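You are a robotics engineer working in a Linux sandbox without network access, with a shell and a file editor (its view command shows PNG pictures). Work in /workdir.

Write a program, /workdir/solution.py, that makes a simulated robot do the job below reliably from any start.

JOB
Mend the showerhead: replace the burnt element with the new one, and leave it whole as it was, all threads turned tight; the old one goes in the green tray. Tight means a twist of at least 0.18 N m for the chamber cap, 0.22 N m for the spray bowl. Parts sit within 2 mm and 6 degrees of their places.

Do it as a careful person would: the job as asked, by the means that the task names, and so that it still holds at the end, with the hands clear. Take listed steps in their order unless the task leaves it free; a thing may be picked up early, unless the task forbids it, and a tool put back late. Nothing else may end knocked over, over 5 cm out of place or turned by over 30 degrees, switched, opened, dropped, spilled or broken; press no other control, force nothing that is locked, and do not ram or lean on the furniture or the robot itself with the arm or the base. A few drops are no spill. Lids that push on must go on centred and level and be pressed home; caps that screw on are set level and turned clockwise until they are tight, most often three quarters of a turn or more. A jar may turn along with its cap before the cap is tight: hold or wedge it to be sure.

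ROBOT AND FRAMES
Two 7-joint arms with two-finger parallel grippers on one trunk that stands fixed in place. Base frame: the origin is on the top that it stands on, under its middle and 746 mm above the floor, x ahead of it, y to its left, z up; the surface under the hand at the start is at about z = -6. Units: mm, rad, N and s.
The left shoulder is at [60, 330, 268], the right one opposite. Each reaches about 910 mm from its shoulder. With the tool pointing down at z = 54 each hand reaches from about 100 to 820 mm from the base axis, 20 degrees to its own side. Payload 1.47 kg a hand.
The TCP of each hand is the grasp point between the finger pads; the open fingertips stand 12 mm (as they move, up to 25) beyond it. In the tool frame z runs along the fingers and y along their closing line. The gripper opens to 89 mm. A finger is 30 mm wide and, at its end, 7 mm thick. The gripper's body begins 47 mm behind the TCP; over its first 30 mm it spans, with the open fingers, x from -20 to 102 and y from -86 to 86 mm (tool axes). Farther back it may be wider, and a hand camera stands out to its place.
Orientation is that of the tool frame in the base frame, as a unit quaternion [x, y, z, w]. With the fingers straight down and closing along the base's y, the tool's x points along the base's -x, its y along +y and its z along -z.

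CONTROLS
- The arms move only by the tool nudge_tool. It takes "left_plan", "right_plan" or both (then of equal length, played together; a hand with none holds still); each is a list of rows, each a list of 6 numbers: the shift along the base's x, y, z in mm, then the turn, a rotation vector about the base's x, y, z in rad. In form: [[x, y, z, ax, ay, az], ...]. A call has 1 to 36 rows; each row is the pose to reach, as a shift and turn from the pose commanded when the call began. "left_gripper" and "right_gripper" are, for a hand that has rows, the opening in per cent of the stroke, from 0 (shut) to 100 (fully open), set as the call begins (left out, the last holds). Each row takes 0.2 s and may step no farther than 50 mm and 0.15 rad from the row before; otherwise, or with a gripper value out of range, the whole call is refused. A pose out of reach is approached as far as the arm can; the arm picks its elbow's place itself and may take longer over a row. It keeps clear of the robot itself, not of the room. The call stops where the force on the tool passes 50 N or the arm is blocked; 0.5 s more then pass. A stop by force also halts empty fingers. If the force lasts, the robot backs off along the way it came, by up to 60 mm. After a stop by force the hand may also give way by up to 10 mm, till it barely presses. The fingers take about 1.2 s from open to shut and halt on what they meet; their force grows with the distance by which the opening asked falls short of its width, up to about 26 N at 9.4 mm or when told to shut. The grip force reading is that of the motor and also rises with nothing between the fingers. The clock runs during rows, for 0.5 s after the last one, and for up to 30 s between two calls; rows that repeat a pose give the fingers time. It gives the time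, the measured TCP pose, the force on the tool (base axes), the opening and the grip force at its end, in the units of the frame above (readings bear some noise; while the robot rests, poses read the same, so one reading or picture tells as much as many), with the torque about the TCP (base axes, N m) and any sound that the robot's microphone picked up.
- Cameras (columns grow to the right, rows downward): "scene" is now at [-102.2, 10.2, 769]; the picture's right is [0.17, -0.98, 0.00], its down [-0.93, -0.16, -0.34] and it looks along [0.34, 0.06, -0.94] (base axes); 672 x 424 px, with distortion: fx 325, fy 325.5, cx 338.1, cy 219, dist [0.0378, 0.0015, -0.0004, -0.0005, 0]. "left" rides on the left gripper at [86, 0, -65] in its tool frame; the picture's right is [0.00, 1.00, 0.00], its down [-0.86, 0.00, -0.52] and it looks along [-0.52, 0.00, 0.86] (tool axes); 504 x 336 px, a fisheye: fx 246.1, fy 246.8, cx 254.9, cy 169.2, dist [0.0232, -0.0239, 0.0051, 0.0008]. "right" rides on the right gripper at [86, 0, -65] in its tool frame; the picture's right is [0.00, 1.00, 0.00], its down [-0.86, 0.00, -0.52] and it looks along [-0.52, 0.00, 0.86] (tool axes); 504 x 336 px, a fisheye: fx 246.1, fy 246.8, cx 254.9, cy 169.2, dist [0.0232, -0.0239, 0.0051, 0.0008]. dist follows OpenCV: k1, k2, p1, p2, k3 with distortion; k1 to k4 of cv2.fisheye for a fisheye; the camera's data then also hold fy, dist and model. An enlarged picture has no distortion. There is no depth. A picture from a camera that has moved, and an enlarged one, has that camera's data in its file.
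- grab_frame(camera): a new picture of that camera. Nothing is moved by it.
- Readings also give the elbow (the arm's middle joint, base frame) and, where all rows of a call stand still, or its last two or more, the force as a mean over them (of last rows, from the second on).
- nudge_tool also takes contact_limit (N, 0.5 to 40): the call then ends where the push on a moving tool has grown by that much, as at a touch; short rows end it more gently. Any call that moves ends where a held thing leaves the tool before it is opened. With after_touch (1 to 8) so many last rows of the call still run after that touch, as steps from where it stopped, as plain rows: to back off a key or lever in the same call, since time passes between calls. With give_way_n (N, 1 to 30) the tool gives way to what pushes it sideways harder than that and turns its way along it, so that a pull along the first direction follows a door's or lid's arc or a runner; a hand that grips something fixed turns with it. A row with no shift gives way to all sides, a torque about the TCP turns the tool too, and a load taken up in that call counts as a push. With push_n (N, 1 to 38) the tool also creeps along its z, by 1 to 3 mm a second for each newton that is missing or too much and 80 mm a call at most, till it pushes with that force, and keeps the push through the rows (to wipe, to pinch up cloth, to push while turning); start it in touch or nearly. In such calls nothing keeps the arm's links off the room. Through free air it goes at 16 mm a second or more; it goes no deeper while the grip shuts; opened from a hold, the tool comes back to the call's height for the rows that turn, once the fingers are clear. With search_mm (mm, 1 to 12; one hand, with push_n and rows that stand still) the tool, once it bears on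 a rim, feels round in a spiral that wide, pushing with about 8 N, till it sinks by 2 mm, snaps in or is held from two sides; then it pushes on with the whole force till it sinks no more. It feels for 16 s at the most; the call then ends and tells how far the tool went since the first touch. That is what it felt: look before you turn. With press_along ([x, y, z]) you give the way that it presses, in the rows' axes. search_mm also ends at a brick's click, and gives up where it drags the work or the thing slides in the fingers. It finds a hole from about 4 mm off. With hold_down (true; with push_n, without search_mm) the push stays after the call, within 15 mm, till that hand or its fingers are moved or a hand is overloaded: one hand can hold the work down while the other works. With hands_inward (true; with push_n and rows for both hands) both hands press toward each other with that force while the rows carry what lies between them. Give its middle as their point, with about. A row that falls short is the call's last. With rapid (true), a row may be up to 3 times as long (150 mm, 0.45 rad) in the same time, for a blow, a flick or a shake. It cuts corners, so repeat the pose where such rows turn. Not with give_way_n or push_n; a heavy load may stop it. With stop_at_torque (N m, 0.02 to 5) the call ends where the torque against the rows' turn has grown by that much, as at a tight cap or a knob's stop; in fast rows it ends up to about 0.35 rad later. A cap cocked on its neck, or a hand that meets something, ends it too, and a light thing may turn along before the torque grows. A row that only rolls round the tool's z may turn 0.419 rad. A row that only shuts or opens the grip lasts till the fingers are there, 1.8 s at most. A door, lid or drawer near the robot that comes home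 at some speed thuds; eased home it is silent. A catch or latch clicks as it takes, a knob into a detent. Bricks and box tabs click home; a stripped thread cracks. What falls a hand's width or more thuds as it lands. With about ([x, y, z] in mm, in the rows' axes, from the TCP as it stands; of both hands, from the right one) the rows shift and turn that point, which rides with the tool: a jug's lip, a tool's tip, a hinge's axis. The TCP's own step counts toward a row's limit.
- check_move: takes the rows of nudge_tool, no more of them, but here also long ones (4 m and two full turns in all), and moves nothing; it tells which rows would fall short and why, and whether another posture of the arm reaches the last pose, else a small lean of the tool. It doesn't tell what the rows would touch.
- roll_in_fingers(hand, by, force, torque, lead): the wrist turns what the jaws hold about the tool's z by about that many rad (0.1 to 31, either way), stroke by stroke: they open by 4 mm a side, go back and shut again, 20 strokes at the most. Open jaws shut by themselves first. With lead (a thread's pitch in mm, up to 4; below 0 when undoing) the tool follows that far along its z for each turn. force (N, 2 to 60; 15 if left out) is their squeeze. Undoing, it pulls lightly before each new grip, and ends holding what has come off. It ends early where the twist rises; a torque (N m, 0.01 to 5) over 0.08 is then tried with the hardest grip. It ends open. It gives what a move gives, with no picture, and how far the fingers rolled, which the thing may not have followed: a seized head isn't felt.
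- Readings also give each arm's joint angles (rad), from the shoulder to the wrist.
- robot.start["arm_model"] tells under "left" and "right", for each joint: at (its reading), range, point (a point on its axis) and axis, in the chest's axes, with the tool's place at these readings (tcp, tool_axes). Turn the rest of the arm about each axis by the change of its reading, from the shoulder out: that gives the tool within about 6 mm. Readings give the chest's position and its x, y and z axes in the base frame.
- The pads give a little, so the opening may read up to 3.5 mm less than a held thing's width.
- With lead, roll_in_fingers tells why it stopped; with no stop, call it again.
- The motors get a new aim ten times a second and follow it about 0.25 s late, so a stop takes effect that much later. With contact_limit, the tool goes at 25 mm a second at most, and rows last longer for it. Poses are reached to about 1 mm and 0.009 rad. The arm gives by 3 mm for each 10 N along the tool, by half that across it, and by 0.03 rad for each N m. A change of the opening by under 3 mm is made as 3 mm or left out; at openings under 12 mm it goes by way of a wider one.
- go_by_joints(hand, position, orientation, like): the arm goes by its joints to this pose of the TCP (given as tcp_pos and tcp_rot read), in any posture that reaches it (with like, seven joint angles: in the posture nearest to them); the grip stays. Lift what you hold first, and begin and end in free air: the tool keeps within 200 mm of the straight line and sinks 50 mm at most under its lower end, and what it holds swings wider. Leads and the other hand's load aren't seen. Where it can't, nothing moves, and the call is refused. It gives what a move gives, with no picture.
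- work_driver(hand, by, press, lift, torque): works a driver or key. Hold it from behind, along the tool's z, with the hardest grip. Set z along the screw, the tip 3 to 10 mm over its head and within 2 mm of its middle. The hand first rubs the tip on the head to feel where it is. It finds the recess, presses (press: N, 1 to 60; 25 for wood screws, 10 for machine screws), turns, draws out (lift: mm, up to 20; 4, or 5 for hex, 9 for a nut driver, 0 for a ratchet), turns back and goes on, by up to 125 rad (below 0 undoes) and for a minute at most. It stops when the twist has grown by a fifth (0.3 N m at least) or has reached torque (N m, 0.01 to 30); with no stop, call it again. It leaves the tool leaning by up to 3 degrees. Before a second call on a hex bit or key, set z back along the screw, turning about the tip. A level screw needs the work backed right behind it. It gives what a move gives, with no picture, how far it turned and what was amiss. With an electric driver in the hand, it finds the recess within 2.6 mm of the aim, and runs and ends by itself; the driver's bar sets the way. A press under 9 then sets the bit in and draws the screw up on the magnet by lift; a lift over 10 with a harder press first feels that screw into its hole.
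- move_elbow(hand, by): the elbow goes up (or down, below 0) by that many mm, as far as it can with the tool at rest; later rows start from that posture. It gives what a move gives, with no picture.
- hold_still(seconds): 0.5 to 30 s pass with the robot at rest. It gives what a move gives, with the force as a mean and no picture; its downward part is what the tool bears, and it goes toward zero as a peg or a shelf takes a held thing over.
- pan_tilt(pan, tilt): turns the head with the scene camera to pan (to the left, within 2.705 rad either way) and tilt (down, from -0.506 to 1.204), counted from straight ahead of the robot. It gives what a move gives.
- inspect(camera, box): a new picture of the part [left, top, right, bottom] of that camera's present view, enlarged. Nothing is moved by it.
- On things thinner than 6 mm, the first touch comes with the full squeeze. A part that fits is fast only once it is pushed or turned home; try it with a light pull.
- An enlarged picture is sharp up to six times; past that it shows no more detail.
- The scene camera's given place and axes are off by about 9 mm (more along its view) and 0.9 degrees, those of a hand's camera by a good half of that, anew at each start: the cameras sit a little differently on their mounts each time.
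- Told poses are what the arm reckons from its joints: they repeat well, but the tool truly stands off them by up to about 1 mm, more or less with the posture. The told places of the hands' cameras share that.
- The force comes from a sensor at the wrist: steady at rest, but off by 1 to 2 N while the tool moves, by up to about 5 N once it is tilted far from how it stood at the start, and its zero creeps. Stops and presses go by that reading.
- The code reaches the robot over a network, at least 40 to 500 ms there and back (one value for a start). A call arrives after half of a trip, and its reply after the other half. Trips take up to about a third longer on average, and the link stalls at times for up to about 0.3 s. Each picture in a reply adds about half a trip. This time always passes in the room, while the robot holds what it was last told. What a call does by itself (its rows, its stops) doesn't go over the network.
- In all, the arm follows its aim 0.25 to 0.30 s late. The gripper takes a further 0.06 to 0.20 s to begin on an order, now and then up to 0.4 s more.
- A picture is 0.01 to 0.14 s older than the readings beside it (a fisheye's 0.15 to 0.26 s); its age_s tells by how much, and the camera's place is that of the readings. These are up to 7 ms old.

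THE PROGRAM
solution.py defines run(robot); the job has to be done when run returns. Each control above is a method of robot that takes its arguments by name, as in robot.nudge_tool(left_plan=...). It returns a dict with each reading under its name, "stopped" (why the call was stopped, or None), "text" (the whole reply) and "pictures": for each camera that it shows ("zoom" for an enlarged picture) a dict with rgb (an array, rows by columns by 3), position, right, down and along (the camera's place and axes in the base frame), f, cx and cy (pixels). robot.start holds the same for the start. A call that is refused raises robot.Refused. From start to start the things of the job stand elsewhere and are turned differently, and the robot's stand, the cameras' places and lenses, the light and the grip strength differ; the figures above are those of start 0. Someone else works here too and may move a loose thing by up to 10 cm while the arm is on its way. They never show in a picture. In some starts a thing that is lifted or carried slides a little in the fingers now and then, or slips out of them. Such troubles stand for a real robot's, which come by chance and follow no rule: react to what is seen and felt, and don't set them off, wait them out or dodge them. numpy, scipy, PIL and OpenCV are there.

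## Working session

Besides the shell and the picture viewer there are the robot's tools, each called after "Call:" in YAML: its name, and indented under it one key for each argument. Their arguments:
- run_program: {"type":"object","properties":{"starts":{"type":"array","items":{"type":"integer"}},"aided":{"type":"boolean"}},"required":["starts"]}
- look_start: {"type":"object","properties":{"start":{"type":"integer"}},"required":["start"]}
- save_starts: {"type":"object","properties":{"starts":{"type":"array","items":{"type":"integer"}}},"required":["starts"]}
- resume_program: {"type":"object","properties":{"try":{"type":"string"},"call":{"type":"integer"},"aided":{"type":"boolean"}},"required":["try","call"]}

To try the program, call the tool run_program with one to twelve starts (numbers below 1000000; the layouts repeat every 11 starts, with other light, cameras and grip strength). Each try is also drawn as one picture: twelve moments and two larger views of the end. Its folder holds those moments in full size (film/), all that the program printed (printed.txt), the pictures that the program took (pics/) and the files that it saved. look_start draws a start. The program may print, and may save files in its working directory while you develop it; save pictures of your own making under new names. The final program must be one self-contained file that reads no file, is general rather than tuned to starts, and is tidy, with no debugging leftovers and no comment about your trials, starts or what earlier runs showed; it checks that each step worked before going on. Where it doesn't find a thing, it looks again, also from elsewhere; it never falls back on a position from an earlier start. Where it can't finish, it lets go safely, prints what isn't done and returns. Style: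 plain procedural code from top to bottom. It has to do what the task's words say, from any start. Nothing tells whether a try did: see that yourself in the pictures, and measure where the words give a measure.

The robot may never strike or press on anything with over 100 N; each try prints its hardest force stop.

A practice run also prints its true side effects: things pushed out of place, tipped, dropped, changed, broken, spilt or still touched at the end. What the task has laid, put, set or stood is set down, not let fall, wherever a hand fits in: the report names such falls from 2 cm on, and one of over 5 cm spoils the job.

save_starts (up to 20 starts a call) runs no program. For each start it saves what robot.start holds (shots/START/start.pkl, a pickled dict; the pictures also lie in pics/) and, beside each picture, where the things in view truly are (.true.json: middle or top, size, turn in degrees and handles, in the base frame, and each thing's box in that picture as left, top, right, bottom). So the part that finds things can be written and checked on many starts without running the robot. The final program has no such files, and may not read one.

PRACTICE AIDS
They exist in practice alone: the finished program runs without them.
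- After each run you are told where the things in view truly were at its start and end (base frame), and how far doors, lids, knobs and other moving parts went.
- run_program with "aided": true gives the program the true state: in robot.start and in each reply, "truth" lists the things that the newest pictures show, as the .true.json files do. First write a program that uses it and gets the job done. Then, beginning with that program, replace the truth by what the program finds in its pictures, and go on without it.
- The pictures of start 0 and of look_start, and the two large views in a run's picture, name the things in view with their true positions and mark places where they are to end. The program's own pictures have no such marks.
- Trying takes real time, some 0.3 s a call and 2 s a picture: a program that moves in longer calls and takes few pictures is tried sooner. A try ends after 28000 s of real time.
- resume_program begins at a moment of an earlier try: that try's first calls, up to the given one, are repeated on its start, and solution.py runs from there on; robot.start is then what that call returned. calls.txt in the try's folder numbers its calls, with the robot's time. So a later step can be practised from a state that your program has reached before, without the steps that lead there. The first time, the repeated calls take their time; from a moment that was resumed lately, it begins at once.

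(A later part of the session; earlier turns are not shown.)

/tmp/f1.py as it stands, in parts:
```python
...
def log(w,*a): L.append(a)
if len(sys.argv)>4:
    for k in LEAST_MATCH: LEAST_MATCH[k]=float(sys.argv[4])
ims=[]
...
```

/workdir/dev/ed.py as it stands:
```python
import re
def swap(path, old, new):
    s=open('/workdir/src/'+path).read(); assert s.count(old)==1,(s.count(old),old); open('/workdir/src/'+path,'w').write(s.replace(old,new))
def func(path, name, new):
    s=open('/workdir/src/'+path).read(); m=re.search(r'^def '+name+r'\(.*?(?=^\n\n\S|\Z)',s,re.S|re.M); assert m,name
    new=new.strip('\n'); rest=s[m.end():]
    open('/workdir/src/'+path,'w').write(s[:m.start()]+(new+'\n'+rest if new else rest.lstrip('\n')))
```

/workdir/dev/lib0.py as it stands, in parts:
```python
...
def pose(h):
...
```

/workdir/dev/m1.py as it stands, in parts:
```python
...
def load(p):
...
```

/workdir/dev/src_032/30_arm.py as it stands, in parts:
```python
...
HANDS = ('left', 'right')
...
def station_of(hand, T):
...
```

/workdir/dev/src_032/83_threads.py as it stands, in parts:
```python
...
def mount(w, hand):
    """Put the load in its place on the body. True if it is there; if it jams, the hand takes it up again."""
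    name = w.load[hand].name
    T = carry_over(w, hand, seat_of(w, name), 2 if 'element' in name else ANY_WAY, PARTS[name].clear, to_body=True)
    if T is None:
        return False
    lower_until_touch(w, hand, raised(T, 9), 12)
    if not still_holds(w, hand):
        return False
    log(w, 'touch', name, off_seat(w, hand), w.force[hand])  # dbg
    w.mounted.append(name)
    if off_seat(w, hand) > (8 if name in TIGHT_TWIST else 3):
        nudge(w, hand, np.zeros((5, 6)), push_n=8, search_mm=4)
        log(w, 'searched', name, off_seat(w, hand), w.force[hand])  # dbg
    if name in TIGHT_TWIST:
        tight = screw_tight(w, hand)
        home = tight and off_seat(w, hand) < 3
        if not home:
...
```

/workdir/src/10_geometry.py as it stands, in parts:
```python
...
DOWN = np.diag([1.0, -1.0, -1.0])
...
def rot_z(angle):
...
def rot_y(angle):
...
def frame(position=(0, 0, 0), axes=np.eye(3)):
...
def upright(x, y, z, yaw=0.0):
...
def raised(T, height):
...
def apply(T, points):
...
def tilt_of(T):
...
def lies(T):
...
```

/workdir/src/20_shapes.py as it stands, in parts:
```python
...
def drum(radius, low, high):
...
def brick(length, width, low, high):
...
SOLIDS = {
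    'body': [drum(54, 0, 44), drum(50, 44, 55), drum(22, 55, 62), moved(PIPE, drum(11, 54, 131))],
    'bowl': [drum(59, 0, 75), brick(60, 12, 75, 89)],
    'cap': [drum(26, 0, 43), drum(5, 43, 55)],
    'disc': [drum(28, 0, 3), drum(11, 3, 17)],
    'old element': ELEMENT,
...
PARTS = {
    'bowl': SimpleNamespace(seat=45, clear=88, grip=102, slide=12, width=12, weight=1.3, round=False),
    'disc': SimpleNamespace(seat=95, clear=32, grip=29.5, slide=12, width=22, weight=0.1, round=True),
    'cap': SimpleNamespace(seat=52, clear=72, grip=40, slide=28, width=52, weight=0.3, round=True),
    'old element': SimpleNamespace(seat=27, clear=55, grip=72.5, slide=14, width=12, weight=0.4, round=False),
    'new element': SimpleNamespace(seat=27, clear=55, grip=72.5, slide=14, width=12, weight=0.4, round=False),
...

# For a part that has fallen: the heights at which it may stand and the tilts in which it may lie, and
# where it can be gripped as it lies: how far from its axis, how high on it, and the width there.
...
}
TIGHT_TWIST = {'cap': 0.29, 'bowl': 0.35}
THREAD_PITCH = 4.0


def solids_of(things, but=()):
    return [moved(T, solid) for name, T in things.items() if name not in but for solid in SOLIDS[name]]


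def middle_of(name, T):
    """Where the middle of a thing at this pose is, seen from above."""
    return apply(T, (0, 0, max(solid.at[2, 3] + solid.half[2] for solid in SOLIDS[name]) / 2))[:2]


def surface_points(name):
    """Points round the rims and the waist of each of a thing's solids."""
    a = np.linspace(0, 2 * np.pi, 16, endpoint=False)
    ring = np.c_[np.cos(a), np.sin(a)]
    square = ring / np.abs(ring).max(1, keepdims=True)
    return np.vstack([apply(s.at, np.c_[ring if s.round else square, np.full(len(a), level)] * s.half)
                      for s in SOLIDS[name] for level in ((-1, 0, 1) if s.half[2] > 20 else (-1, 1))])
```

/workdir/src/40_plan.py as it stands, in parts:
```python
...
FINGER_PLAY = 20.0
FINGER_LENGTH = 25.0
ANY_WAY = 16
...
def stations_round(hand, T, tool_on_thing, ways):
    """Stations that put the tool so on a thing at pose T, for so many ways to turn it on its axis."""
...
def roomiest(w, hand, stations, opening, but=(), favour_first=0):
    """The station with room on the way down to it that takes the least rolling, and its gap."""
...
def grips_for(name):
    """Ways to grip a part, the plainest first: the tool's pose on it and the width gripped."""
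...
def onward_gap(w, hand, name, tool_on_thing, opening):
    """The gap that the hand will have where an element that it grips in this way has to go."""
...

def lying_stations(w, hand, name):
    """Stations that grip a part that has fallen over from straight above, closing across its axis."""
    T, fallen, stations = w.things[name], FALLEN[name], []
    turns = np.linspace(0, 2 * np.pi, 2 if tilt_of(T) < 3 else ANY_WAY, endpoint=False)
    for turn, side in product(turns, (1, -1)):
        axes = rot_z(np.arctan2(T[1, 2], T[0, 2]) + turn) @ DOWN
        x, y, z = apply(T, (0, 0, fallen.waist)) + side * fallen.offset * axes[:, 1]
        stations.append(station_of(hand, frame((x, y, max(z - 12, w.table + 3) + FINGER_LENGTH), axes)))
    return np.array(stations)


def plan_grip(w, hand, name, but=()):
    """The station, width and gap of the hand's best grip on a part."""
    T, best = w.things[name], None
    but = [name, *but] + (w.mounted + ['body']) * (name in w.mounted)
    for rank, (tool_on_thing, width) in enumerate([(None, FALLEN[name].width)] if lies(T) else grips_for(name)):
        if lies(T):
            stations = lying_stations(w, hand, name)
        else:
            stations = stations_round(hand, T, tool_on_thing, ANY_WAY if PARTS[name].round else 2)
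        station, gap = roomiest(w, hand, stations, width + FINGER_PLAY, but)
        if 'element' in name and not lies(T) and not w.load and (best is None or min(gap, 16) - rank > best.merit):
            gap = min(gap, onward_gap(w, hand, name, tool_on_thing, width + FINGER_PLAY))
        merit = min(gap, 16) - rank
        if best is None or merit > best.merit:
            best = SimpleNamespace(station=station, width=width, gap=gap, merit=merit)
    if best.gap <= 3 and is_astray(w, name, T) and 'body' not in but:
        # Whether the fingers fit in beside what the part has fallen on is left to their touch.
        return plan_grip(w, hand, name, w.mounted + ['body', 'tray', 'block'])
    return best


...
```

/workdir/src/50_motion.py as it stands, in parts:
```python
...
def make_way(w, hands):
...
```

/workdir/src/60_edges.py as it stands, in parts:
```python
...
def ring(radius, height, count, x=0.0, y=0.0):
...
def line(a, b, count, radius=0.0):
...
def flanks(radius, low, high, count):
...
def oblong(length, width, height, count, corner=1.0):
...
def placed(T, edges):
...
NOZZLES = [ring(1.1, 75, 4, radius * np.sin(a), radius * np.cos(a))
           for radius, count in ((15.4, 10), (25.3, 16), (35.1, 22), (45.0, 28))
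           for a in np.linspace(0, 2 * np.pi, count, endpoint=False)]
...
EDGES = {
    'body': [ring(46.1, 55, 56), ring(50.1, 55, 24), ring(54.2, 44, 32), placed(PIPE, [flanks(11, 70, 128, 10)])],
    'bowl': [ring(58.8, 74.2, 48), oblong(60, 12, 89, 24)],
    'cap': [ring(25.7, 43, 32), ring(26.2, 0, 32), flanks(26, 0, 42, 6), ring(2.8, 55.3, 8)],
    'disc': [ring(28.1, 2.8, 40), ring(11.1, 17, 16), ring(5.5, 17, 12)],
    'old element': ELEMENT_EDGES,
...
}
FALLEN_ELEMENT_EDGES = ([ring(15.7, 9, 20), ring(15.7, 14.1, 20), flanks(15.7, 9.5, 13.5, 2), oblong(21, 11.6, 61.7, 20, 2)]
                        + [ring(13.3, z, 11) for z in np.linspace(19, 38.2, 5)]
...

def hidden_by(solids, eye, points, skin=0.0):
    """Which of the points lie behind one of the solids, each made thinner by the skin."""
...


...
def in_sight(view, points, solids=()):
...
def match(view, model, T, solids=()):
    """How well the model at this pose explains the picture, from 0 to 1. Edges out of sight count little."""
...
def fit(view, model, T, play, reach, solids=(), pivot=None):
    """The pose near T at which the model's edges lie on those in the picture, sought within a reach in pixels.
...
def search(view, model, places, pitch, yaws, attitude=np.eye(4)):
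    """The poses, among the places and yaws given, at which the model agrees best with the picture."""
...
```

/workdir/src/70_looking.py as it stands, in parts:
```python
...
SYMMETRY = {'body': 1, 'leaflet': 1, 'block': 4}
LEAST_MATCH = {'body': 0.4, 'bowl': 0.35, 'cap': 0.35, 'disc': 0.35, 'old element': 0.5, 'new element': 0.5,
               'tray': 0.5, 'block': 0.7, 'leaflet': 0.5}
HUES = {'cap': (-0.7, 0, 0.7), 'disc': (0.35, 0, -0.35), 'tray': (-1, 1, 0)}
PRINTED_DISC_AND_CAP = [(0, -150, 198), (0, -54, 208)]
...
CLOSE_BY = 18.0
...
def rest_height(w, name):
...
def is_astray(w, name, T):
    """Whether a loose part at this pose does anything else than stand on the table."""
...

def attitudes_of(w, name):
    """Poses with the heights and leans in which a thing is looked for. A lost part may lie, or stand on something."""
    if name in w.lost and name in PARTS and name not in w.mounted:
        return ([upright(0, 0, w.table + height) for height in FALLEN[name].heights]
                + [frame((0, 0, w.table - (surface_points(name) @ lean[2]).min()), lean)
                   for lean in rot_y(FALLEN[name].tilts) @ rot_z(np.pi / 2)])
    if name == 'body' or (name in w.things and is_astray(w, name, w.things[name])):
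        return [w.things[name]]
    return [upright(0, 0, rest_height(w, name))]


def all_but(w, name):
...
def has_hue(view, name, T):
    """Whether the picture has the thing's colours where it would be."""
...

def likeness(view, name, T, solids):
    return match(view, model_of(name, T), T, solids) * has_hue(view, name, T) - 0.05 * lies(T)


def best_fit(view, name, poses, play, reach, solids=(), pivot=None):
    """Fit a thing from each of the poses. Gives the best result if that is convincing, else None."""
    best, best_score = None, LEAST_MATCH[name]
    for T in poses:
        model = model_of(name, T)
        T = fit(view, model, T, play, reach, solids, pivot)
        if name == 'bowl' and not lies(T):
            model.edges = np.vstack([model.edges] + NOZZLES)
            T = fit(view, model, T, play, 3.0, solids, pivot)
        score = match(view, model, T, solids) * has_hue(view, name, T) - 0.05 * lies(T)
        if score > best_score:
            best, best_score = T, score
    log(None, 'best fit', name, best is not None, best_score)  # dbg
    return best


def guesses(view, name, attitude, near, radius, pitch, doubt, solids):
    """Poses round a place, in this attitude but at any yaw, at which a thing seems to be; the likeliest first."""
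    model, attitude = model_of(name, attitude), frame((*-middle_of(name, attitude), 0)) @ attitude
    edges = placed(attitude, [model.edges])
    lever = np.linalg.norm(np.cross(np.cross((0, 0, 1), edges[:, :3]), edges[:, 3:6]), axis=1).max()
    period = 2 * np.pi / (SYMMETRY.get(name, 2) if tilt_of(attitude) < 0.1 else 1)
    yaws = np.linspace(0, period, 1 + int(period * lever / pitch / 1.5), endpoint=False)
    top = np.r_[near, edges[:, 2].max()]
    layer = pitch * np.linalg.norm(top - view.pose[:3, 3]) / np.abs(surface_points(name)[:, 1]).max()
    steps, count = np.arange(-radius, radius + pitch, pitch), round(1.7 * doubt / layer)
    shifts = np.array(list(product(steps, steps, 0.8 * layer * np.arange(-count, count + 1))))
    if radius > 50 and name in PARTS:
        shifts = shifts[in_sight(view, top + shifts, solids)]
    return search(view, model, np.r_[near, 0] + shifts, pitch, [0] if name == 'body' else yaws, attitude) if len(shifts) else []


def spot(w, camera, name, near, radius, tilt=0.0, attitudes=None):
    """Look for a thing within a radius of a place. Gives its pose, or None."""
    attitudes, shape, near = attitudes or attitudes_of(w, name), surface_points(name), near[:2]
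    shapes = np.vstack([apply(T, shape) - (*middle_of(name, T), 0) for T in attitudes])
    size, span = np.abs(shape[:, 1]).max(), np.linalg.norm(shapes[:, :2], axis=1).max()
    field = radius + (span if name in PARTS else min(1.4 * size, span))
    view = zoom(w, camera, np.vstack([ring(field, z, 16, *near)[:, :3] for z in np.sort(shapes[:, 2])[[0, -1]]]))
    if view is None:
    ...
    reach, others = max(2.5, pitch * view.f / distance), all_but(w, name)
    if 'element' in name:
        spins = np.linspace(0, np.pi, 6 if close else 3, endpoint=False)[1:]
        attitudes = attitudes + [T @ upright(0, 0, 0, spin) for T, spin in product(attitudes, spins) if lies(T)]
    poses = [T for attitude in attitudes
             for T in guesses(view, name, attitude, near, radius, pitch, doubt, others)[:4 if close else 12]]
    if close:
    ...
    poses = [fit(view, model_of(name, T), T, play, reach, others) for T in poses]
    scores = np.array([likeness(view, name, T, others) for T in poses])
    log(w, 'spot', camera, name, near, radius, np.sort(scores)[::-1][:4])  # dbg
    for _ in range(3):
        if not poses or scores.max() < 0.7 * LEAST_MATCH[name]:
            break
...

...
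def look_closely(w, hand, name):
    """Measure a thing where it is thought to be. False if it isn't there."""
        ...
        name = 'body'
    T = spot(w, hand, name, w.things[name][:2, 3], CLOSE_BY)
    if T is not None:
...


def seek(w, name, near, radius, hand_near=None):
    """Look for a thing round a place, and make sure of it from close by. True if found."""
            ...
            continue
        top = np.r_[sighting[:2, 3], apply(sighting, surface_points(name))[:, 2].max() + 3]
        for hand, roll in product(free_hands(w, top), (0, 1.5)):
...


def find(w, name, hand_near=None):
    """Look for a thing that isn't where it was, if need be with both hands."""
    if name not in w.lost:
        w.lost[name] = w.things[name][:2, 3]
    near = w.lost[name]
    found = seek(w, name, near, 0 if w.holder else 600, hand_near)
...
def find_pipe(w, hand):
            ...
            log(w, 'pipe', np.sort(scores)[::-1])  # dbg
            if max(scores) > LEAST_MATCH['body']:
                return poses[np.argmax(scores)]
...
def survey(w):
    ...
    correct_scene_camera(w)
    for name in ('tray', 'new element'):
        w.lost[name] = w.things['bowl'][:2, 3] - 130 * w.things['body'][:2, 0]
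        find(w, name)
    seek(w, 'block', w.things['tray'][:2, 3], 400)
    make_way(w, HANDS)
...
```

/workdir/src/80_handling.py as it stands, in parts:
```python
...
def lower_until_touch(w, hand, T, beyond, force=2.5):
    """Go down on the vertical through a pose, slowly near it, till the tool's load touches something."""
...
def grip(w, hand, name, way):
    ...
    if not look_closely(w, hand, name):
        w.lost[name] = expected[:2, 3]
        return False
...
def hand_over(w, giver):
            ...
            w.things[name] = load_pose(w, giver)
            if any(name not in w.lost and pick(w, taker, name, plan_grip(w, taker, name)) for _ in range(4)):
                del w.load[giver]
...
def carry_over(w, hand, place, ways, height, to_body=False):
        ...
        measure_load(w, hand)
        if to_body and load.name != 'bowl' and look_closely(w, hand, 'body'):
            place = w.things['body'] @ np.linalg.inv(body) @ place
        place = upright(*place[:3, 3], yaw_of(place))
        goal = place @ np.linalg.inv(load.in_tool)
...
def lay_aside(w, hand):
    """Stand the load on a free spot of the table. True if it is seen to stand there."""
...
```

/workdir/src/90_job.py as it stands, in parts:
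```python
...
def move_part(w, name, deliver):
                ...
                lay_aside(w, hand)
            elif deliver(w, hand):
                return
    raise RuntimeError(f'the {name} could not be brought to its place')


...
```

View /tmp/v.png

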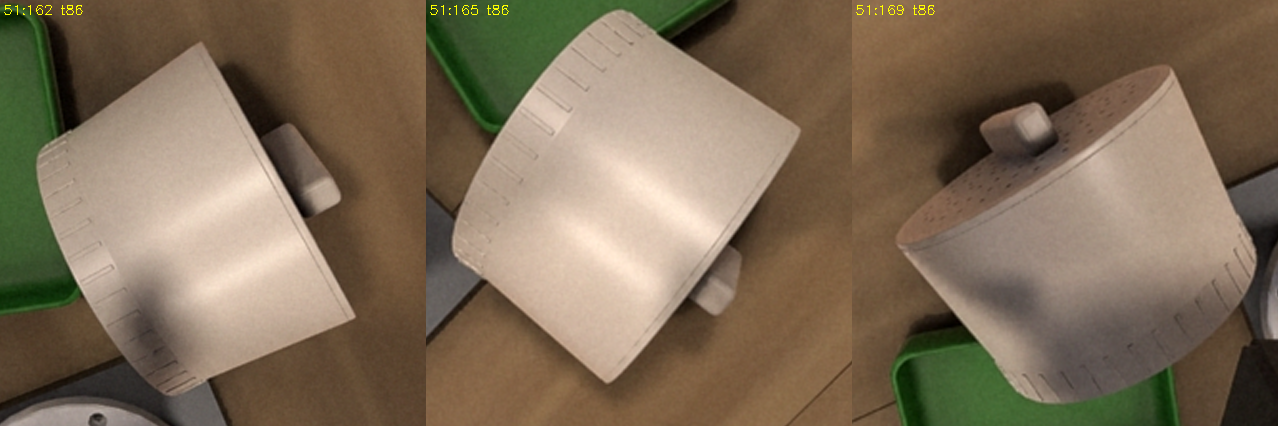

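```bash
cd /workdir && cat > /tmp/e.py <<'E'
exec(open('/workdir/dev/ed.py').read())
s=open('/workdir/src/20_shapes.py').read()
a=s.index("# For a part that has fallen"); b=s.index("TIGHT_TWIST =")
s=s[:a].rstrip('\n')+'\n'+s[b:]
s=s.replace("""THREAD_PITCH = 4.0
""","""THREAD_PITCH = 4.0


def lying(tilt, waist, width, aside=0.0, turn=0.0, depth=12.0):
    \"\"\"A tilt in which a fallen part may lie, and its grip from above: at which point of its axis, how wide,
    how far aside of that point, how far turned from closing across the axis, and how deep below the point.\"\"\"
    return SimpleNamespace(tilt=tilt, waist=waist, width=width, aside=aside, turn=turn, depth=depth)


WAYS_TO_LIE = {
    'bowl': [lying(1.5, 37, 76, turn=np.pi / 2, depth=-38), lying(2.85, 5, 6, 53), lying(np.pi, 5, 6, 53)],
    'disc': [lying(2.4, 0, 56), lying(np.pi, 0, 56)],
    'cap': [lying(1.57, 3, 52), lying(2.63, 3, 52)],
    'old element': [lying(1.66, 31, 27)],
    'new element': [lying(1.66, 31, 27)],
}
PERCHES = {'bowl': range(0, 70, 17), 'disc': range(0, 110, 18), 'cap': range(0, 60, 19),
           'old element': (0, 31), 'new element': (0, 31)}
""")
s=s.replace("'bowl': [drum(59, 0, 75), brick(60, 12, 75, 89)],","'bowl': [drum(56, 0, 56), drum(59, 56, 75), brick(60, 12, 75, 89)],")
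open('/workdir/src/20_shapes.py','w').write(s)

func('40_plan.py','lying_stations','''
def lying_stations(w, hand, name):
    """Stations that grip a part that has fallen over from straight above, and the width gripped."""
    T, stations = w.things[name], []
    way = min(WAYS_TO_LIE[name], key=lambda way: abs(way.tilt - tilt_of(T)))
    turns = way.turn + np.linspace(0, 2 * np.pi, 2 if way.tilt < np.pi else ANY_WAY, endpoint=False)
    for turn, side in product(turns, (1, -1)):
        axes = rot_z(np.arctan2(T[1, 2], T[0, 2]) + turn) @ DOWN
        x, y, z = apply(T, (0, 0, way.waist)) + side * way.aside * axes[:, 1]
        stations.append(station_of(hand, frame((x, y, max(z - way.depth, w.table + 3) + FINGER_LENGTH), axes)))
    return np.array(stations), way.width
''')
func('40_plan.py','plan_grip','''
def plan_grip(w, hand, name, but=()):
    """The station, width and gap of the hand's best grip on a part."""
    T, best = w.things[name], None
    but = [name, *but] + (w.mounted + ['body']) * (name in w.mounted)
    grips = [lying_stations(w, hand, name)] if lies(T) else [
        (stations_round(hand, T, tool_on_thing, ANY_WAY if PARTS[name].round else 2), width)
        for tool_on_thing, width in grips_for(name)]
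    for rank, (stations, width) in enumerate(grips):
        station, gap = roomiest(w, hand, stations, width + FINGER_PLAY, but)
        if 'element' in name and not lies(T) and not w.load and (best is None or min(gap, 16) - rank > best.merit):
            gap = min(gap, onward_gap(w, hand, name, grips_for(name)[rank][0], width + FINGER_PLAY))
        merit = min(gap, 16) - rank
        if best is None or merit > best.merit:
            best = SimpleNamespace(station=station, width=width, gap=gap, merit=merit)
    if best.gap <= 3 and is_astray(w, name, T) and 'body' not in but:
        # Whether the fingers fit in beside what the part has fallen on is left to their touch.
        return plan_grip(w, hand, name, w.mounted + ['body', 'tray', 'block'])
    return best
''')
s=open('/workdir/src/60_edges.py').read()
a=s.index("FALLEN_ELEMENT_EDGES = "); b=s.index("def hidden_by")
s=s[:a]+'''LYING_ELEMENT_EDGES = (
    [ring(15.7, 9, 20), ring(15.7, 14.1, 20), flanks(15.7, 9.5, 13.5, 2), oblong(21, 11.6, 61.7, 20, 2)]
    + [ring(13.3, z, 11) for z in np.linspace(19, 38.2, 5)]
    + [line((x, y, 46), (x, y, 60), 5) for x, y in product((10.5, -10.5), (5.8, -5.8))]
    + [placed(frame((0, y, 0)), [flanks(1.7, 2, 8, 3)]) for y in (8, -8)])
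LYING_EDGES = {
    'bowl': [ring(55, 0, 48), ring(50.5, 0, 32), ring(58.8, 74.2, 48),
             *(flanks(55 + z / 18.5, z - 1, z + 1, 1) for z in range(4, 72, 7))],
    'cap': [ring(26.2, 0, 32), ring(22.5, 0, 24), ring(25.7, 43, 32), flanks(26, 0, 42, 8), flanks(4.5, 44, 55, 3)],
    'disc': [ring(28.1, 0, 40), ring(5.5, 0, 12)],
    'old element': LYING_ELEMENT_EDGES,
    'new element': LYING_ELEMENT_EDGES,
}

# The least match that is convincing for a thing as it stands and, for a part, as it lies.
LEAST_MATCH = {'body': [0.4], 'tray': [0.5], 'block': [0.7], 'leaflet': [0.5], 'bowl': [0.35, 0.62],
               'cap': [0.35, 0.45], 'disc': [0.35, 0.45], 'old element': [0.5, 0.48], 'new element': [0.5, 0.5]}


def model_of(name, T=np.eye(4)):
    """The edges that a thing may show at a pose like this, its solids, and how well they have to match."""
    edges, least = (LYING_EDGES[name], LEAST_MATCH[name][1]) if lies(T) else (EDGES[name], LEAST_MATCH[name][0])
    return SimpleNamespace(name=name, edges=np.vstack(edges), solids=SOLIDS[name], least_match=least)


'''+s[b:]
open('/workdir/src/60_edges.py','w').write(s)

swap('70_looking.py',"""LEAST_MATCH = {'body': 0.4, 'bowl': 0.35, 'cap': 0.35, 'disc': 0.35, 'old element': 0.5, 'new element': 0.5,
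               'tray': 0.5, 'block': 0.7, 'leaflet': 0.5}
""","")
func('70_looking.py','attitudes_of','''
def attitudes_of(w, name):
    """Poses with the heights and leans in which a thing is looked for. A lost part may lie, lean or perch."""
    if name in w.lost and name in PARTS and name not in w.mounted:
        leans = rot_y([0.36] + [way.tilt for way in WAYS_TO_LIE[name]]) @ rot_z(np.pi / 2)
        return ([upright(0, 0, w.table + height) for height in PERCHES[name]]
                + [frame((0, 0, w.table - (surface_points(name) @ lean[2]).min()), lean) for lean in leans])
    if name == 'body' or (name in w.things and is_astray(w, name, w.things[name])):
        return [w.things[name]]
    return [upright(0, 0, rest_height(w, name))]
''')
func('70_looking.py','likeness','''
def likeness(view, model, T, solids):
    """How much the picture looks like the thing at this pose. More than 1 is convincing."""
    return match(view, model, T, solids) * has_hue(view, model.name, T) / model.least_match
''')
func('70_looking.py','best_fit','''
def best_fit(view, name, poses, play, reach, solids=(), pivot=None):
    """Fit a thing from each of the poses. Gives the best result if that is convincing, else None."""
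    best, best_score = None, 1
    for T in poses:
        model = model_of(name, T)
        T = fit(view, model, T, play, reach, solids, pivot)
        if name == 'bowl' and not lies(T):
            model.edges = np.vstack([model.edges] + NOZZLES)
            T = fit(view, model, T, play, 3.0, solids, pivot)
        score = likeness(view, model, T, solids)
        if score > best_score:
            best, best_score = T, score
    log(None, 'best fit', name, best is not None, best_score)  # dbg
    return best
''')
func('70_looking.py','guesses','''
def guesses(view, name, attitude, near, radius, pitch, doubt, solids):
    """Poses round a place, in this attitude but at any yaw, at which a thing seems to be; the likeliest first."""
    model, attitude = model_of(name, attitude), frame((*-middle_of(name, attitude), 0)) @ attitude
    edges = placed(attitude, [model.edges])
    lever = np.linalg.norm(np.cross(np.cross((0, 0, 1), edges[:, :3]), edges[:, 3:6]), axis=1).max()
    period = 2 * np.pi / (SYMMETRY.get(name, 2) if tilt_of(attitude) < 0.1 else 1)
    yaws = [0] if name == 'body' else np.linspace(0, period, 1 + int(period * lever / pitch / 1.5), endpoint=False)
    top = np.r_[near, edges[:, 2].max()]
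    layer = pitch * np.linalg.norm(top - view.pose[:3, 3]) / np.abs(surface_points(name)[:, 1]).max()
    steps, count = np.arange(-radius, radius + pitch, pitch), round(1.7 * doubt / layer)
    shifts = np.array(list(product(steps, steps, 0.8 * layer * np.arange(-count, count + 1))))
    if radius > 50 and name in PARTS:
        shifts = shifts[in_sight(view, top + shifts, solids)]
    return search(view, model, np.r_[near, 0] + shifts, pitch, yaws, attitude) if len(shifts) else []


def with_spins(name, attitudes, count):
    """The attitudes, the tilted ones also spun on the thing's own axis if that changes its looks."""
    spins = np.linspace(0, np.pi, count, endpoint=False)[1:]
    return attitudes + [T @ upright(0, 0, 0, spin) for T, spin in product(attitudes, spins)
                        if tilt_of(T) > 0.1 and ('element' in name or (name == 'bowl' and not lies(T)))]
''')
swap('70_looking.py',"""    if 'element' in name:
        spins = np.linspace(0, np.pi, 6 if close else 3, endpoint=False)[1:]
        attitudes = attitudes + [T @ upright(0, 0, 0, spin) for T, spin in product(attitudes, spins) if lies(T)]
    poses = [T for attitude in attitudes
""","""    poses = [T for attitude in with_spins(name, attitudes, 8 if close else 3)
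""")
swap('70_looking.py',"scores = np.array([likeness(view, name, T, others) for T in poses])","scores = np.array([likeness(view, model_of(name, T), T, others) for T in poses])")
swap('70_looking.py',"scores.max() < 0.7 * LEAST_MATCH[name]:","scores.max() < 0.7:")
swap('70_looking.py',"max(scores) > LEAST_MATCH['body']:","max(scores) > model_of('body').least_match:")
swap('70_looking.py',"T = spot(w, hand, name, w.things[name][:2, 3], CLOSE_BY)","T = spot(w, hand, name, middle_of(name, w.things[name]), CLOSE_BY)")
swap('70_looking.py',"top = np.r_[sighting[:2, 3], apply","top = np.r_[middle_of(name, sighting), apply")
swap('70_looking.py',"w.lost[name] = w.things[name][:2, 3]\n    near","w.lost[name] = middle_of(name, w.things[name])\n    near")
swap('80_handling.py',"w.lost[name] = expected[:2, 3]","w.lost[name] = middle_of(name, expected)")
E
python3 /tmp/e.py && sed -i 's/for k in LEAST_MATCH: LEAST_MATCH\[k\]=float(sys.argv\[4\])/for k in LEAST_MATCH: LEAST_MATCH[k]=[float(sys.argv[4])]*2/' dev/f1.py && python3 dev/f1.py bowl 25 1
```

```text
0:149 bowl ri  5.3 [2.23 2.22] [1.19] (array([-0.3,  2.2, -0. ]), 26) 26
0:152 bowl ri  5.2 [2.39 2.36] [1.13] (array([-0.3,  0.8, -0.4]), 26) 26
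0:156 bowl ri  5.2 [2.25 1.6 ] [1.11] (array([ 0.2,  1.7, -1.6]), 26) 26
13:203 bowl ri  7.0 [1.53 1.52] [1.0, 1.0, 1.0] None 163
13:206 bowl ri  5.5 [1.55 1.5 ] [1.0, 1.0, 1.0] None 163
13:209 bowl ri  5.2 [1.52 1.51] [1.0, 1.0, 1.41] (array([-0.1,  0.2, -0. ]), 163) 163
3:175 bowl ri  5.0 [2.64 2.63] [1.33] (array([ 0. ,  0.9, -1. ]), 9) 8
3:178 bowl ri  4.9 [2.61 2.6 ] [1.31] (array([-0.4,  0.5, -1.9]), 8) 8
3:181 bowl ri  4.9 [2.59 2.55] [1.3] (array([-0. ,  0.8, -1.2]), 8) 8
4:228 bowl ri  6.1 [1.57 1.54] [1.0, 1.0, 1.46] (array([-1.1,  1.1, -2.1]), 162) 163
4:231 bowl ri  8.6 [1.51 1.45] [1.0, 1.0, 1.0] None 163
4:234 bowl ri  3.6 [1.61 1.6 ] [1.0, 1.48] (array([-1.1,  1.4, -1.5]), 163) 163
5:152 bowl ri  2.3 [1.44 1.43] [1.42] (array([-0.2, -0.4, -2. ]), 163) 163
5:155 bowl ri  5.0 [1.43 1.43] [1.0, 1.45] (array([-0. , -0.8, -1.3]), 163) 163
5:159 bowl ri  4.2 [1.41 1.4 ] [1.0, 1.2] (array([-0.2,  0.3, -5. ]), 159) 163
51:162 bowl ri  3.2 [1.55 1.55] [1.55] (array([-0.6, -0.6, -3.6]), 86) 86
51:165 bowl ri  3.2 [1.54 1.54] [1.54] (array([-0.1, -0.3, -3. ]), 86) 86
51:169 bowl ri  3.2 [1.44 1.44] [1.45] (array([-1.2, -0.3, -3.8]), 86) 86
8:210 bowl ri  2.8 [1.88 1.86] [1.0, 1.49] (array([ 1.5,  1.3, -1.8]), 177) 180
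8:213 bowl ri  2.8 [1.88 1.86] [1.0, 1.51] (array([ 0.3,  0.1, -1.4]), 179) 180
8:216 bowl ri  6.2 [1.99 1.94] [1.0, 1.0, 1.47] (array([ 1.2,  1. , -1.4]), 177) 180
```

View /tmp/v.png

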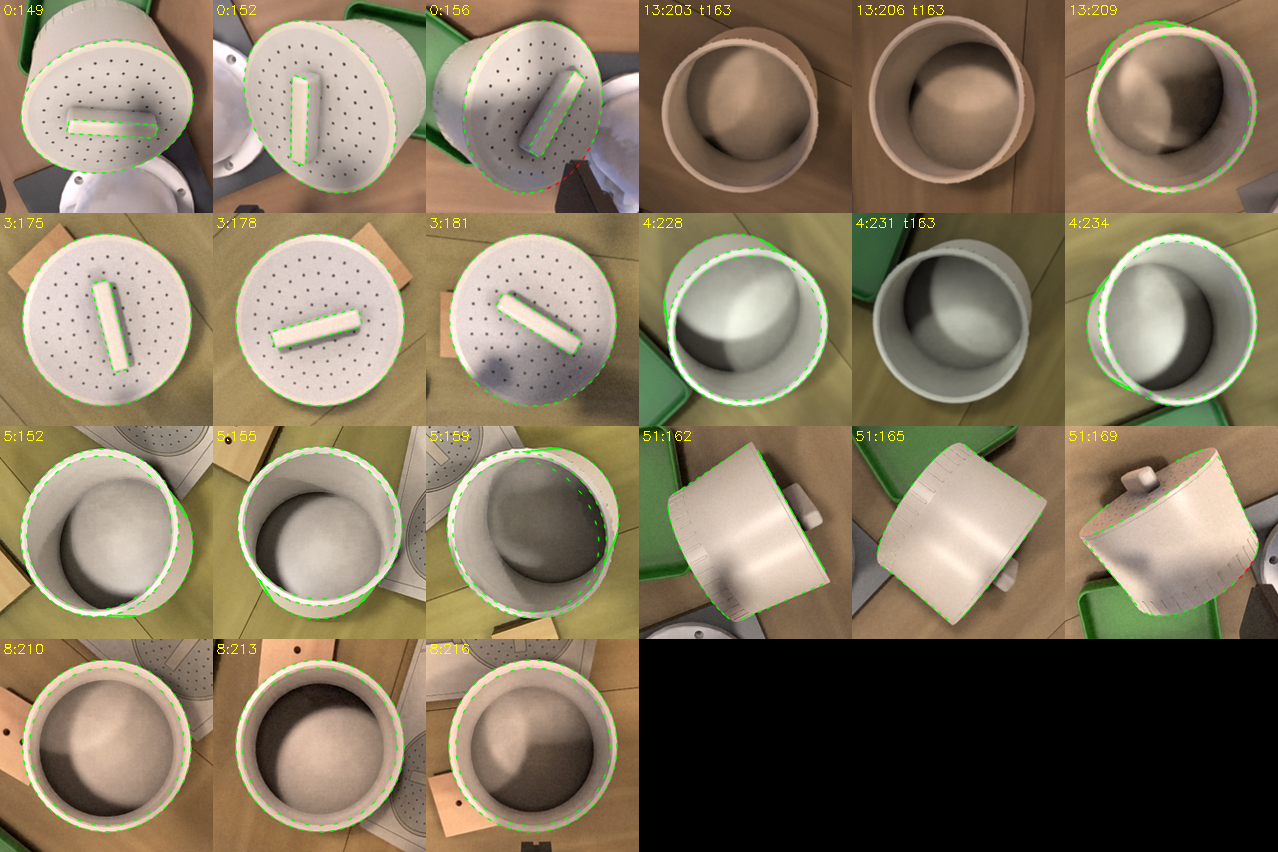

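```bash
cd /workdir && cat > /tmp/e.py <<'E'
exec(open('/workdir/dev/ed.py').read())
func('70_looking.py','likeness','''
def likeness(view, model, T, solids, share=1.0):
    """How much the picture looks like the thing at this pose; zero if under a share of what is convincing."""
    score = match(view, model, T, solids) * has_hue(view, model.name, T)
    return score * (score > share * model.least_match)
''')
swap('70_looking.py',"best, best_score = None, 1\n","best, best_score = None, 0\n")
swap('70_looking.py',"score = likeness(view, model, T, solids)\n","score = likeness(view, model, T, solids) / model.least_match\n")
swap('70_looking.py',"likeness(view, model_of(name, T), T, others) for T in poses])","likeness(view, model_of(name, T), T, others, 0.7) for T in poses])")
swap('70_looking.py',"if not poses or scores.max() < 0.7:","if not scores.any():")
E
python3 /tmp/e.py && python3 dev/f1.py bowl 25 1 | cut -c1-100 && cp /tmp/v.png /tmp/v1.png &&  python3 dev/f1.py bowl 120,210 1
```

```text
0:149 bowl ri  5.1 [0.78 0.78] [1.19] (array([-0.3,  2.2, -0. ]), 26) 26
0:152 bowl ri  5.0 [0.83 0.82] [1.13] (array([-0.3,  0.8, -0.4]), 26) 26
0:156 bowl ri  5.1 [0.79 0.56] [1.11] (array([ 0.2,  1.7, -1.6]), 26) 26
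13:203 bowl ri  1.3 [0.88 0.87] [1.4] (array([-0.3,  0.3, -0.7]), 163) 163
13:206 bowl ri  1.4 [0.9 0.9] [1.45] (array([-0.1,  0.1, -0.6]), 162) 163
13:209 bowl ri  1.4 [0.88 0.88] [1.41] (array([-0.1,  0.2, -0. ]), 163) 163
3:175 bowl ri  4.7 [0.92 0.92] [1.33] (array([ 0. ,  0.9, -1. ]), 9) 8
3:178 bowl ri  4.7 [0.91 0.91] [1.31] (array([-0.4,  0.5, -1.9]), 8) 8
3:181 bowl ri  4.5 [0.91 0.89] [1.3] (array([-0. ,  0.8, -1.2]), 8) 8
4:228 bowl ri  2.2 [0.91 0.91] [1.46] (array([-1.1,  1.1, -2.1]), 162) 163
4:231 bowl ri  2.9 [0.88 0.88] [1.41] (array([-0.6,  1.4, -1.4]), 162) 163
4:234 bowl ri  2.9 [0.92 0.75] [1.48] (array([-1.1,  1.4, -1.5]), 163) 163
5:152 bowl ri  2.2 [0.89 0.88] [1.42] (array([-0.2, -0.4, -2. ]), 163) 163
5:155 bowl ri  3.0 [0.89 0.71] [1.45] (array([-0. , -0.8, -1.3]), 163) 163
5:159 bowl ri  2.4 [0.86 0.82] [1.2] (array([-0.2,  0.3, -5. ]), 159) 163
51:162 bowl ri  3.1 [0.96 0.96] [1.55] (array([-0.6, -0.6, -3.6]), 86) 86
51:165 bowl ri  3.0 [0.96 0.95] [1.54] (array([-0.1, -0.3, -3. ]), 86) 86
51:169 bowl ri  3.1 [0.89 0.89] [1.45] (array([-1.2, -0.3, -3.8]), 86) 86
8:210 bowl ri  2.3 [0.92 0.77] [1.49] (array([ 1.5,  1.3, -1.8]), 177) 180
8:213 bowl ri  2.3 [0.93 0.93] [1.51] (array([ 0.3,  0.1, -1.4]), 179) 180
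8:216 bowl ri  2.3 [0.92 0.91] [1.47] (array([ 1.2,  1. , -1.4]), 177) 180
0:133 bowl ri  9.4 [0.59 0.57] [0.0, 0.0, 0.0] None 26
0:139 bowl sc  8.0 [0.74 0.63] [0.0, 1.03] (array([-160.1, -186.4,   -6.2]), 86) 26
0:146 bowl ri  6.7 [0.76 0.76] [0.0, 1.01] (array([-1.4,  2.7,  6.5]), 162) 26
13:197 bowl sc  5.5 [0.94 0.94] [1.52] (array([ 3.7, -0.3,  1.3]), 162) 163
13:200 bowl ri  4.6 [0.84 0.82] [1.13] (array([-9.6, -1.2, -6.5]), 176) 163
3:163 bowl ri  10.3 [0.77 0.76] [0.0, 0.0, 0.0] None 8
3:168 bowl sc  8.6 [0.81 0.81] [0.0, 1.29] (array([-198.9,   -1. ,   10.5]), 79) 8
3:172 bowl ri  8.6 [0.88 0.88] [0.0, 0.0, 1.28] (array([-180.5,  -10.7,    6. ]), 80) 8
4:222 bowl sc  5.6 [0.92 0.92] [1.47] (array([  6.7,  -0.2, -10.5]), 163) 163
4:225 bowl ri  4.8 [0.93 0.93] [1.51] (array([-1. ,  1.1,  1.2]), 163) 163
5:146 bowl sc  5.6 [0.93 0.93] [1.49] (array([  3. ,  -1. , -10.4]), 163) 163
5:149 bowl ri  4.6 [0.93 0.93] [1.49] (array([ 0.3,  0.4, -1.6]), 163) 163
51:156 bowl sc  5.5 [0.93 0.81] [1.51] (array([  3.8,  -2.6, -10.2]), 86) 86
51:159 bowl ri  4.7 [0.91 0.75] [1.47] (array([-0.7,  1.3, -4.3]), 86) 86
8:201 bowl sc  5.3 [0.94 0.94] [1.51] (array([ 4. ,  0.6, -2.5]), 179) 180
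8:207 bowl ri  4.3 [0.9  0.76] [1.46] (array([ 0.3,  1.1, -0.8]), 180) 180
```

View /tmp/v.png

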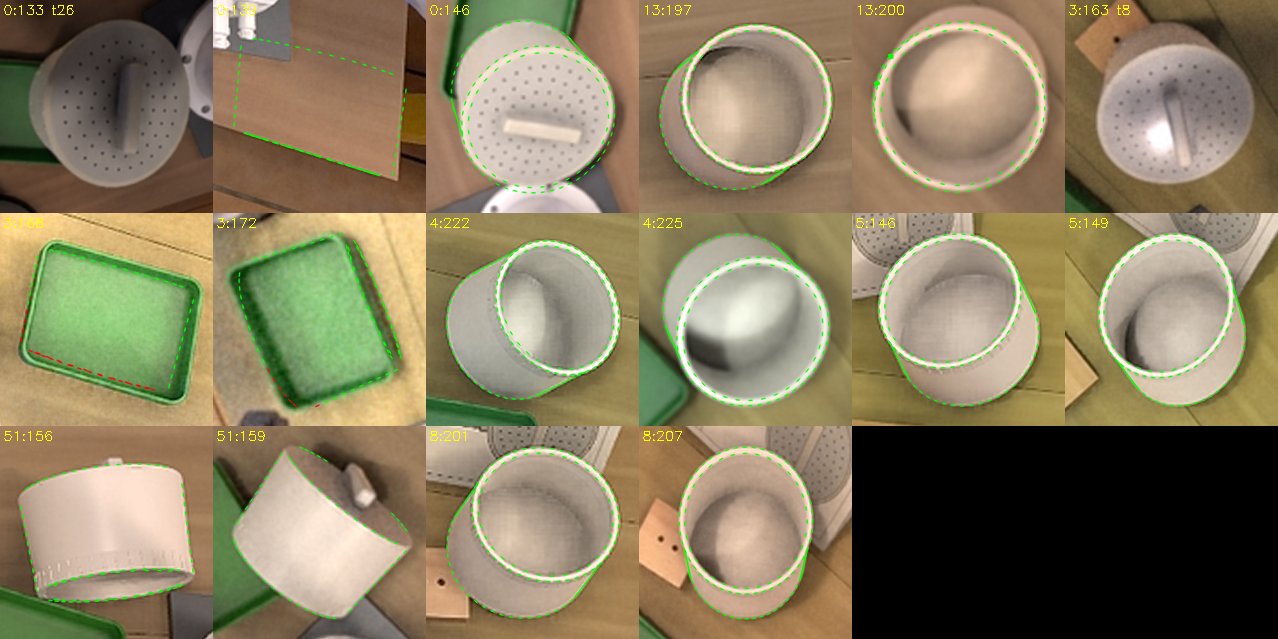

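```bash
cd /workdir && cat runs/032_*/log.txt | grep "best fit" | awk '{n=$5; if($6=="element"){n=$5"el"; ok=$7; v=$8} else {ok=$6; v=$7}; print n, ok, v}' | python3 -c "
import sys,collections,numpy as np
D=collections.defaultdict(list)
for l in sys.stdin:
    n,ok,v=l.split(); D[n,ok].append(float(v))
for k in sorted(D): print(k,len(D[k]),np.percentile(D[k],[0,2,10,50,90]).round(2))
"; grep -n "HUES" src/*.py
```

```text
src/70_looking.py:6:HUES = {'cap': (-0.7, 0, 0.7), 'disc': (0.35, 0, -0.35), 'tray': (-1, 1, 0)}
src/70_looking.py:100:        return (orange - blue) @ HUES['disc'] > 0.12
src/70_looking.py:104:    return name not in HUES or (colours @ HUES[name] > 0.12).sum() > 0.4 * len(colours)
src/70_looking.py:406:    green = sample(view.image, project(view, points)[None])[0][in_sight(view, points)] @ HUES['tray']Traceback (most recent call last):
  File "<string>", line 5, in <module>
    n,ok,v=l.split(); D[n,ok].append(float(v))
                                     ~~~~~^^^
ValueError: could not convert string to float: '0.74]'
```

```bash
cd /workdir && cat runs/032_*/log.txt | grep "best fit" | head -5;  cat runs/032_*/log.txt | grep "best fit" | python3 -c "
import sys,collections,numpy as np,re
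D=collections.defaultdict(list)
for l in sys.stdin:
    m=re.search(r'best fit ([a-z ]+?) (True|False)?\s*\[?(.*?)\]?$',l.strip()); v=[float(x) for x in m.group(3).split()]
    D[m.group(1)].append(max(v) if v else -1)
for k in sorted(D): print(k,len(D[k]),np.sort(D[k])[:10],np.percentile(D[k],[10,50,90]).round(2))
"
```

```text
 10   16.2 best fit leaflet [0.87 0.28 0.   0.  ]
 12   16.2 best fit bowl [0.39 0.39 0.17 0.08]
 19   34.2 best fit bowl [0.6  0.59 0.28 0.03]
 22   38.4 best fit bowl [0.63 0.17 0.12 0.03]
 25   44.5 best fit bowl [0.54 0.27 0.14 0.03]Traceback (most recent call last):
  File "<string>", line 5, in <module>
    m=re.search(r'best fit ([a-z ]+?) (True|False)?\s*\[?(.*?)\]?$',l.strip()); v=[float(x) for x in m.group(3).split()]
                                                                                   ~~~~~^^^
ValueError: could not convert string to float: 'element'
```

```bash
cd /workdir && cat runs/03[02]_*/log.txt runs/02[89]_*/log.txt | grep "best fit" | python3 -c "
import sys,collections,numpy as np,re
D=collections.defaultdict(list)
for l in sys.stdin:
    m=re.search(r'best fit ([a-z ]+) \[(.*?)\]',l.strip())
    if not m: continue
    v=[float(x) for x in m.group(2).split()]
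    D[m.group(1)].append(max(v) if v else -1)
for k in sorted(D): print(k,len(D[k]),np.sort(D[k])[:24],np.percentile(D[k],[10,50,90]).round(2))
"
```

```text
block 79 [0.33 0.37 0.41 0.49 0.5  0.5  0.5  0.5  0.51 0.6  0.6  0.62 0.65 0.65
 0.67 0.7  0.7  0.72 0.72 0.73 0.73 0.73 0.75 0.75] [0.51 0.98 0.99]
body 181 [0.72 0.73 0.74 0.75 0.75 0.75 0.76 0.76 0.76 0.76 0.76 0.77 0.77 0.77
 0.77 0.77 0.77 0.77 0.78 0.78 0.78 0.78 0.78 0.78] [0.78 0.84 0.89]
bowl 741 [0.   0.   0.   0.   0.   0.01 0.02 0.03 0.03 0.04 0.05 0.05 0.05 0.05
 0.05 0.05 0.05 0.05 0.05 0.05 0.05 0.05 0.06 0.06] [0.07 0.61 0.71]
cap 194 [0.   0.52 0.56 0.57 0.6  0.65 0.65 0.66 0.67 0.67 0.67 0.68 0.68 0.68
 0.69 0.69 0.7  0.7  0.71 0.71 0.71 0.71 0.72 0.72] [0.71 0.82 0.88]
disc 154 [0.14 0.28 0.62 0.65 0.67 0.67 0.69 0.71 0.71 0.73 0.73 0.74 0.75 0.75
 0.76 0.76 0.77 0.77 0.77 0.77 0.77 0.77 0.77 0.77] [0.76 0.85 0.91]
leaflet 59 [0.52 0.69 0.75 0.8  0.81 0.81 0.81 0.82 0.82 0.82 0.82 0.82 0.82 0.83
 0.83 0.83 0.83 0.83 0.84 0.84 0.84 0.84 0.85 0.85] [0.81 0.86 0.88]
new element 155 [0.14 0.22 0.22 0.25 0.29 0.33 0.33 0.36 0.36 0.37 0.44 0.47 0.52 0.54
 0.55 0.56 0.56 0.56 0.56 0.58 0.59 0.59 0.59 0.6 ] [0.56 0.72 0.79]
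tray 164 [0.   0.66 0.71 0.73 0.74 0.75 0.75 0.76 0.79 0.81 0.82 0.82 0.82 0.84
 0.84 0.84 0.84 0.85 0.85 0.85 0.85 0.85 0.85 0.86] [0.84 0.91 0.96]
```

```bash
cd /workdir && cat runs/03[02]_*/log.txt runs/02[89]_*/log.txt | grep "best fit bowl" | python3 -c "
import sys,collections,numpy as np,re
V=[]
for l in sys.stdin:
    m=re.search(r'best fit ([a-z ]+) \[(.*?)\]',l.strip())
    if m: V.append(max([float(x) for x in m.group(2).split()]+[0]))
print(np.histogram(V,np.arange(0,0.85,0.05)))
"; grep -c "best fit bowl \[0.[01]" runs/03[02]_*/log.txt | tr '\n' ' '
```

```text
(array([ 10, 120,  26,   8,   3,   0,   0,   8,  22,  17,  46,  96, 179,
       127,  45,  34]), array([0.  , 0.05, 0.1 , 0.15, 0.2 , 0.25, 0.3 , 0.35, 0.4 , 0.45, 0.5 ,
       0.55, 0.6 , 0.65, 0.7 , 0.75, 0.8 ]))
runs/030_start32/log.txt:0 runs/030_start33/log.txt:0 runs/030_start34/log.txt:0 runs/030_start35/log.txt:0 runs/030_start36/log.txt:0 runs/030_start37/log.txt:0 runs/030_start40/log.txt:42 runs/032_start33/log.txt:0 runs/032_start40/log.txt:40 runs/032_start42/log.txt:11 runs/032_start43/log.txt:0 runs/032_start44/log.txt:0 runs/032_start45/log.txt:0 runs/032_start47/log.txt:0 runs/032_start48/log.txt:1 runs/032_start49/log.txt:0 runs/032_start50/log.txt:0 runs/032_start51/log.txt:0 runs/032_start55/log.txt:1 
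```

```bash
cd /workdir && cat > /tmp/e.py <<'E'
exec(open('/workdir/dev/ed.py').read())
swap('60_edges.py',"'bowl': [0.35, 0.62]","'bowl': [0.3, 0.68]")
swap('70_looking.py',"""    return name not in HUES or (colours @ HUES[name] > 0.12).sum() > 0.4 * len(colours)
""","""    if name in HUES:
        return (colours @ HUES[name] > 0.12).sum() > 0.4 * len(colours)
    return (colours @ HUES['tray'] > 0.2).sum() < 0.6 * len(colours)
""")
swap('70_looking.py',"""    for name in ('tray', 'new element'):
        w.lost[name] = w.things['bowl'][:2, 3] - 130 * w.things['body'][:2, 0]
        find(w, name)
""","""    near = apply(w.things['body'], (-130, 0, 0))[:2]
    for name in ('tray', 'new element'):
        if not seek(w, name, near, 600):
            w.lost[name] = near
            find(w, name)
""")
swap('80_handling.py',"""        if to_body and load.name != 'bowl' and look_closely(w, hand, 'body'):
            place = w.things['body'] @ np.linalg.inv(body) @ place
""","""        if to_body and load.name != 'bowl':
            if not look_closely(w, hand, 'body') and not w.holder:
                find(w, 'body', hand)
                make_way(w, HANDS)
            place = w.things['body'] @ np.linalg.inv(body) @ place
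""")
swap('83_threads.py',"""    if T is None:
        return False
    lower_until_touch(w, hand, raised(T, 9), 12)
""","""    if T is None:
        if hand in w.load:
            lay_aside(w, hand)
        return False
    lower_until_touch(w, hand, raised(T, 9), 12)
""")
swap('90_job.py',"""            elif deliver(w, hand):
                return
""","""            elif deliver(w, hand):
                w.lost.pop(name, None)
                return
""")
E
python3 /tmp/e.py && python3 dev/f1.py element,cap,disc 25,120,210 1 | cut -c1-130
```

```text
Still running in the background as job /tmp/bash_jobs.1000/170bb3b15441 (pid 7835).
```

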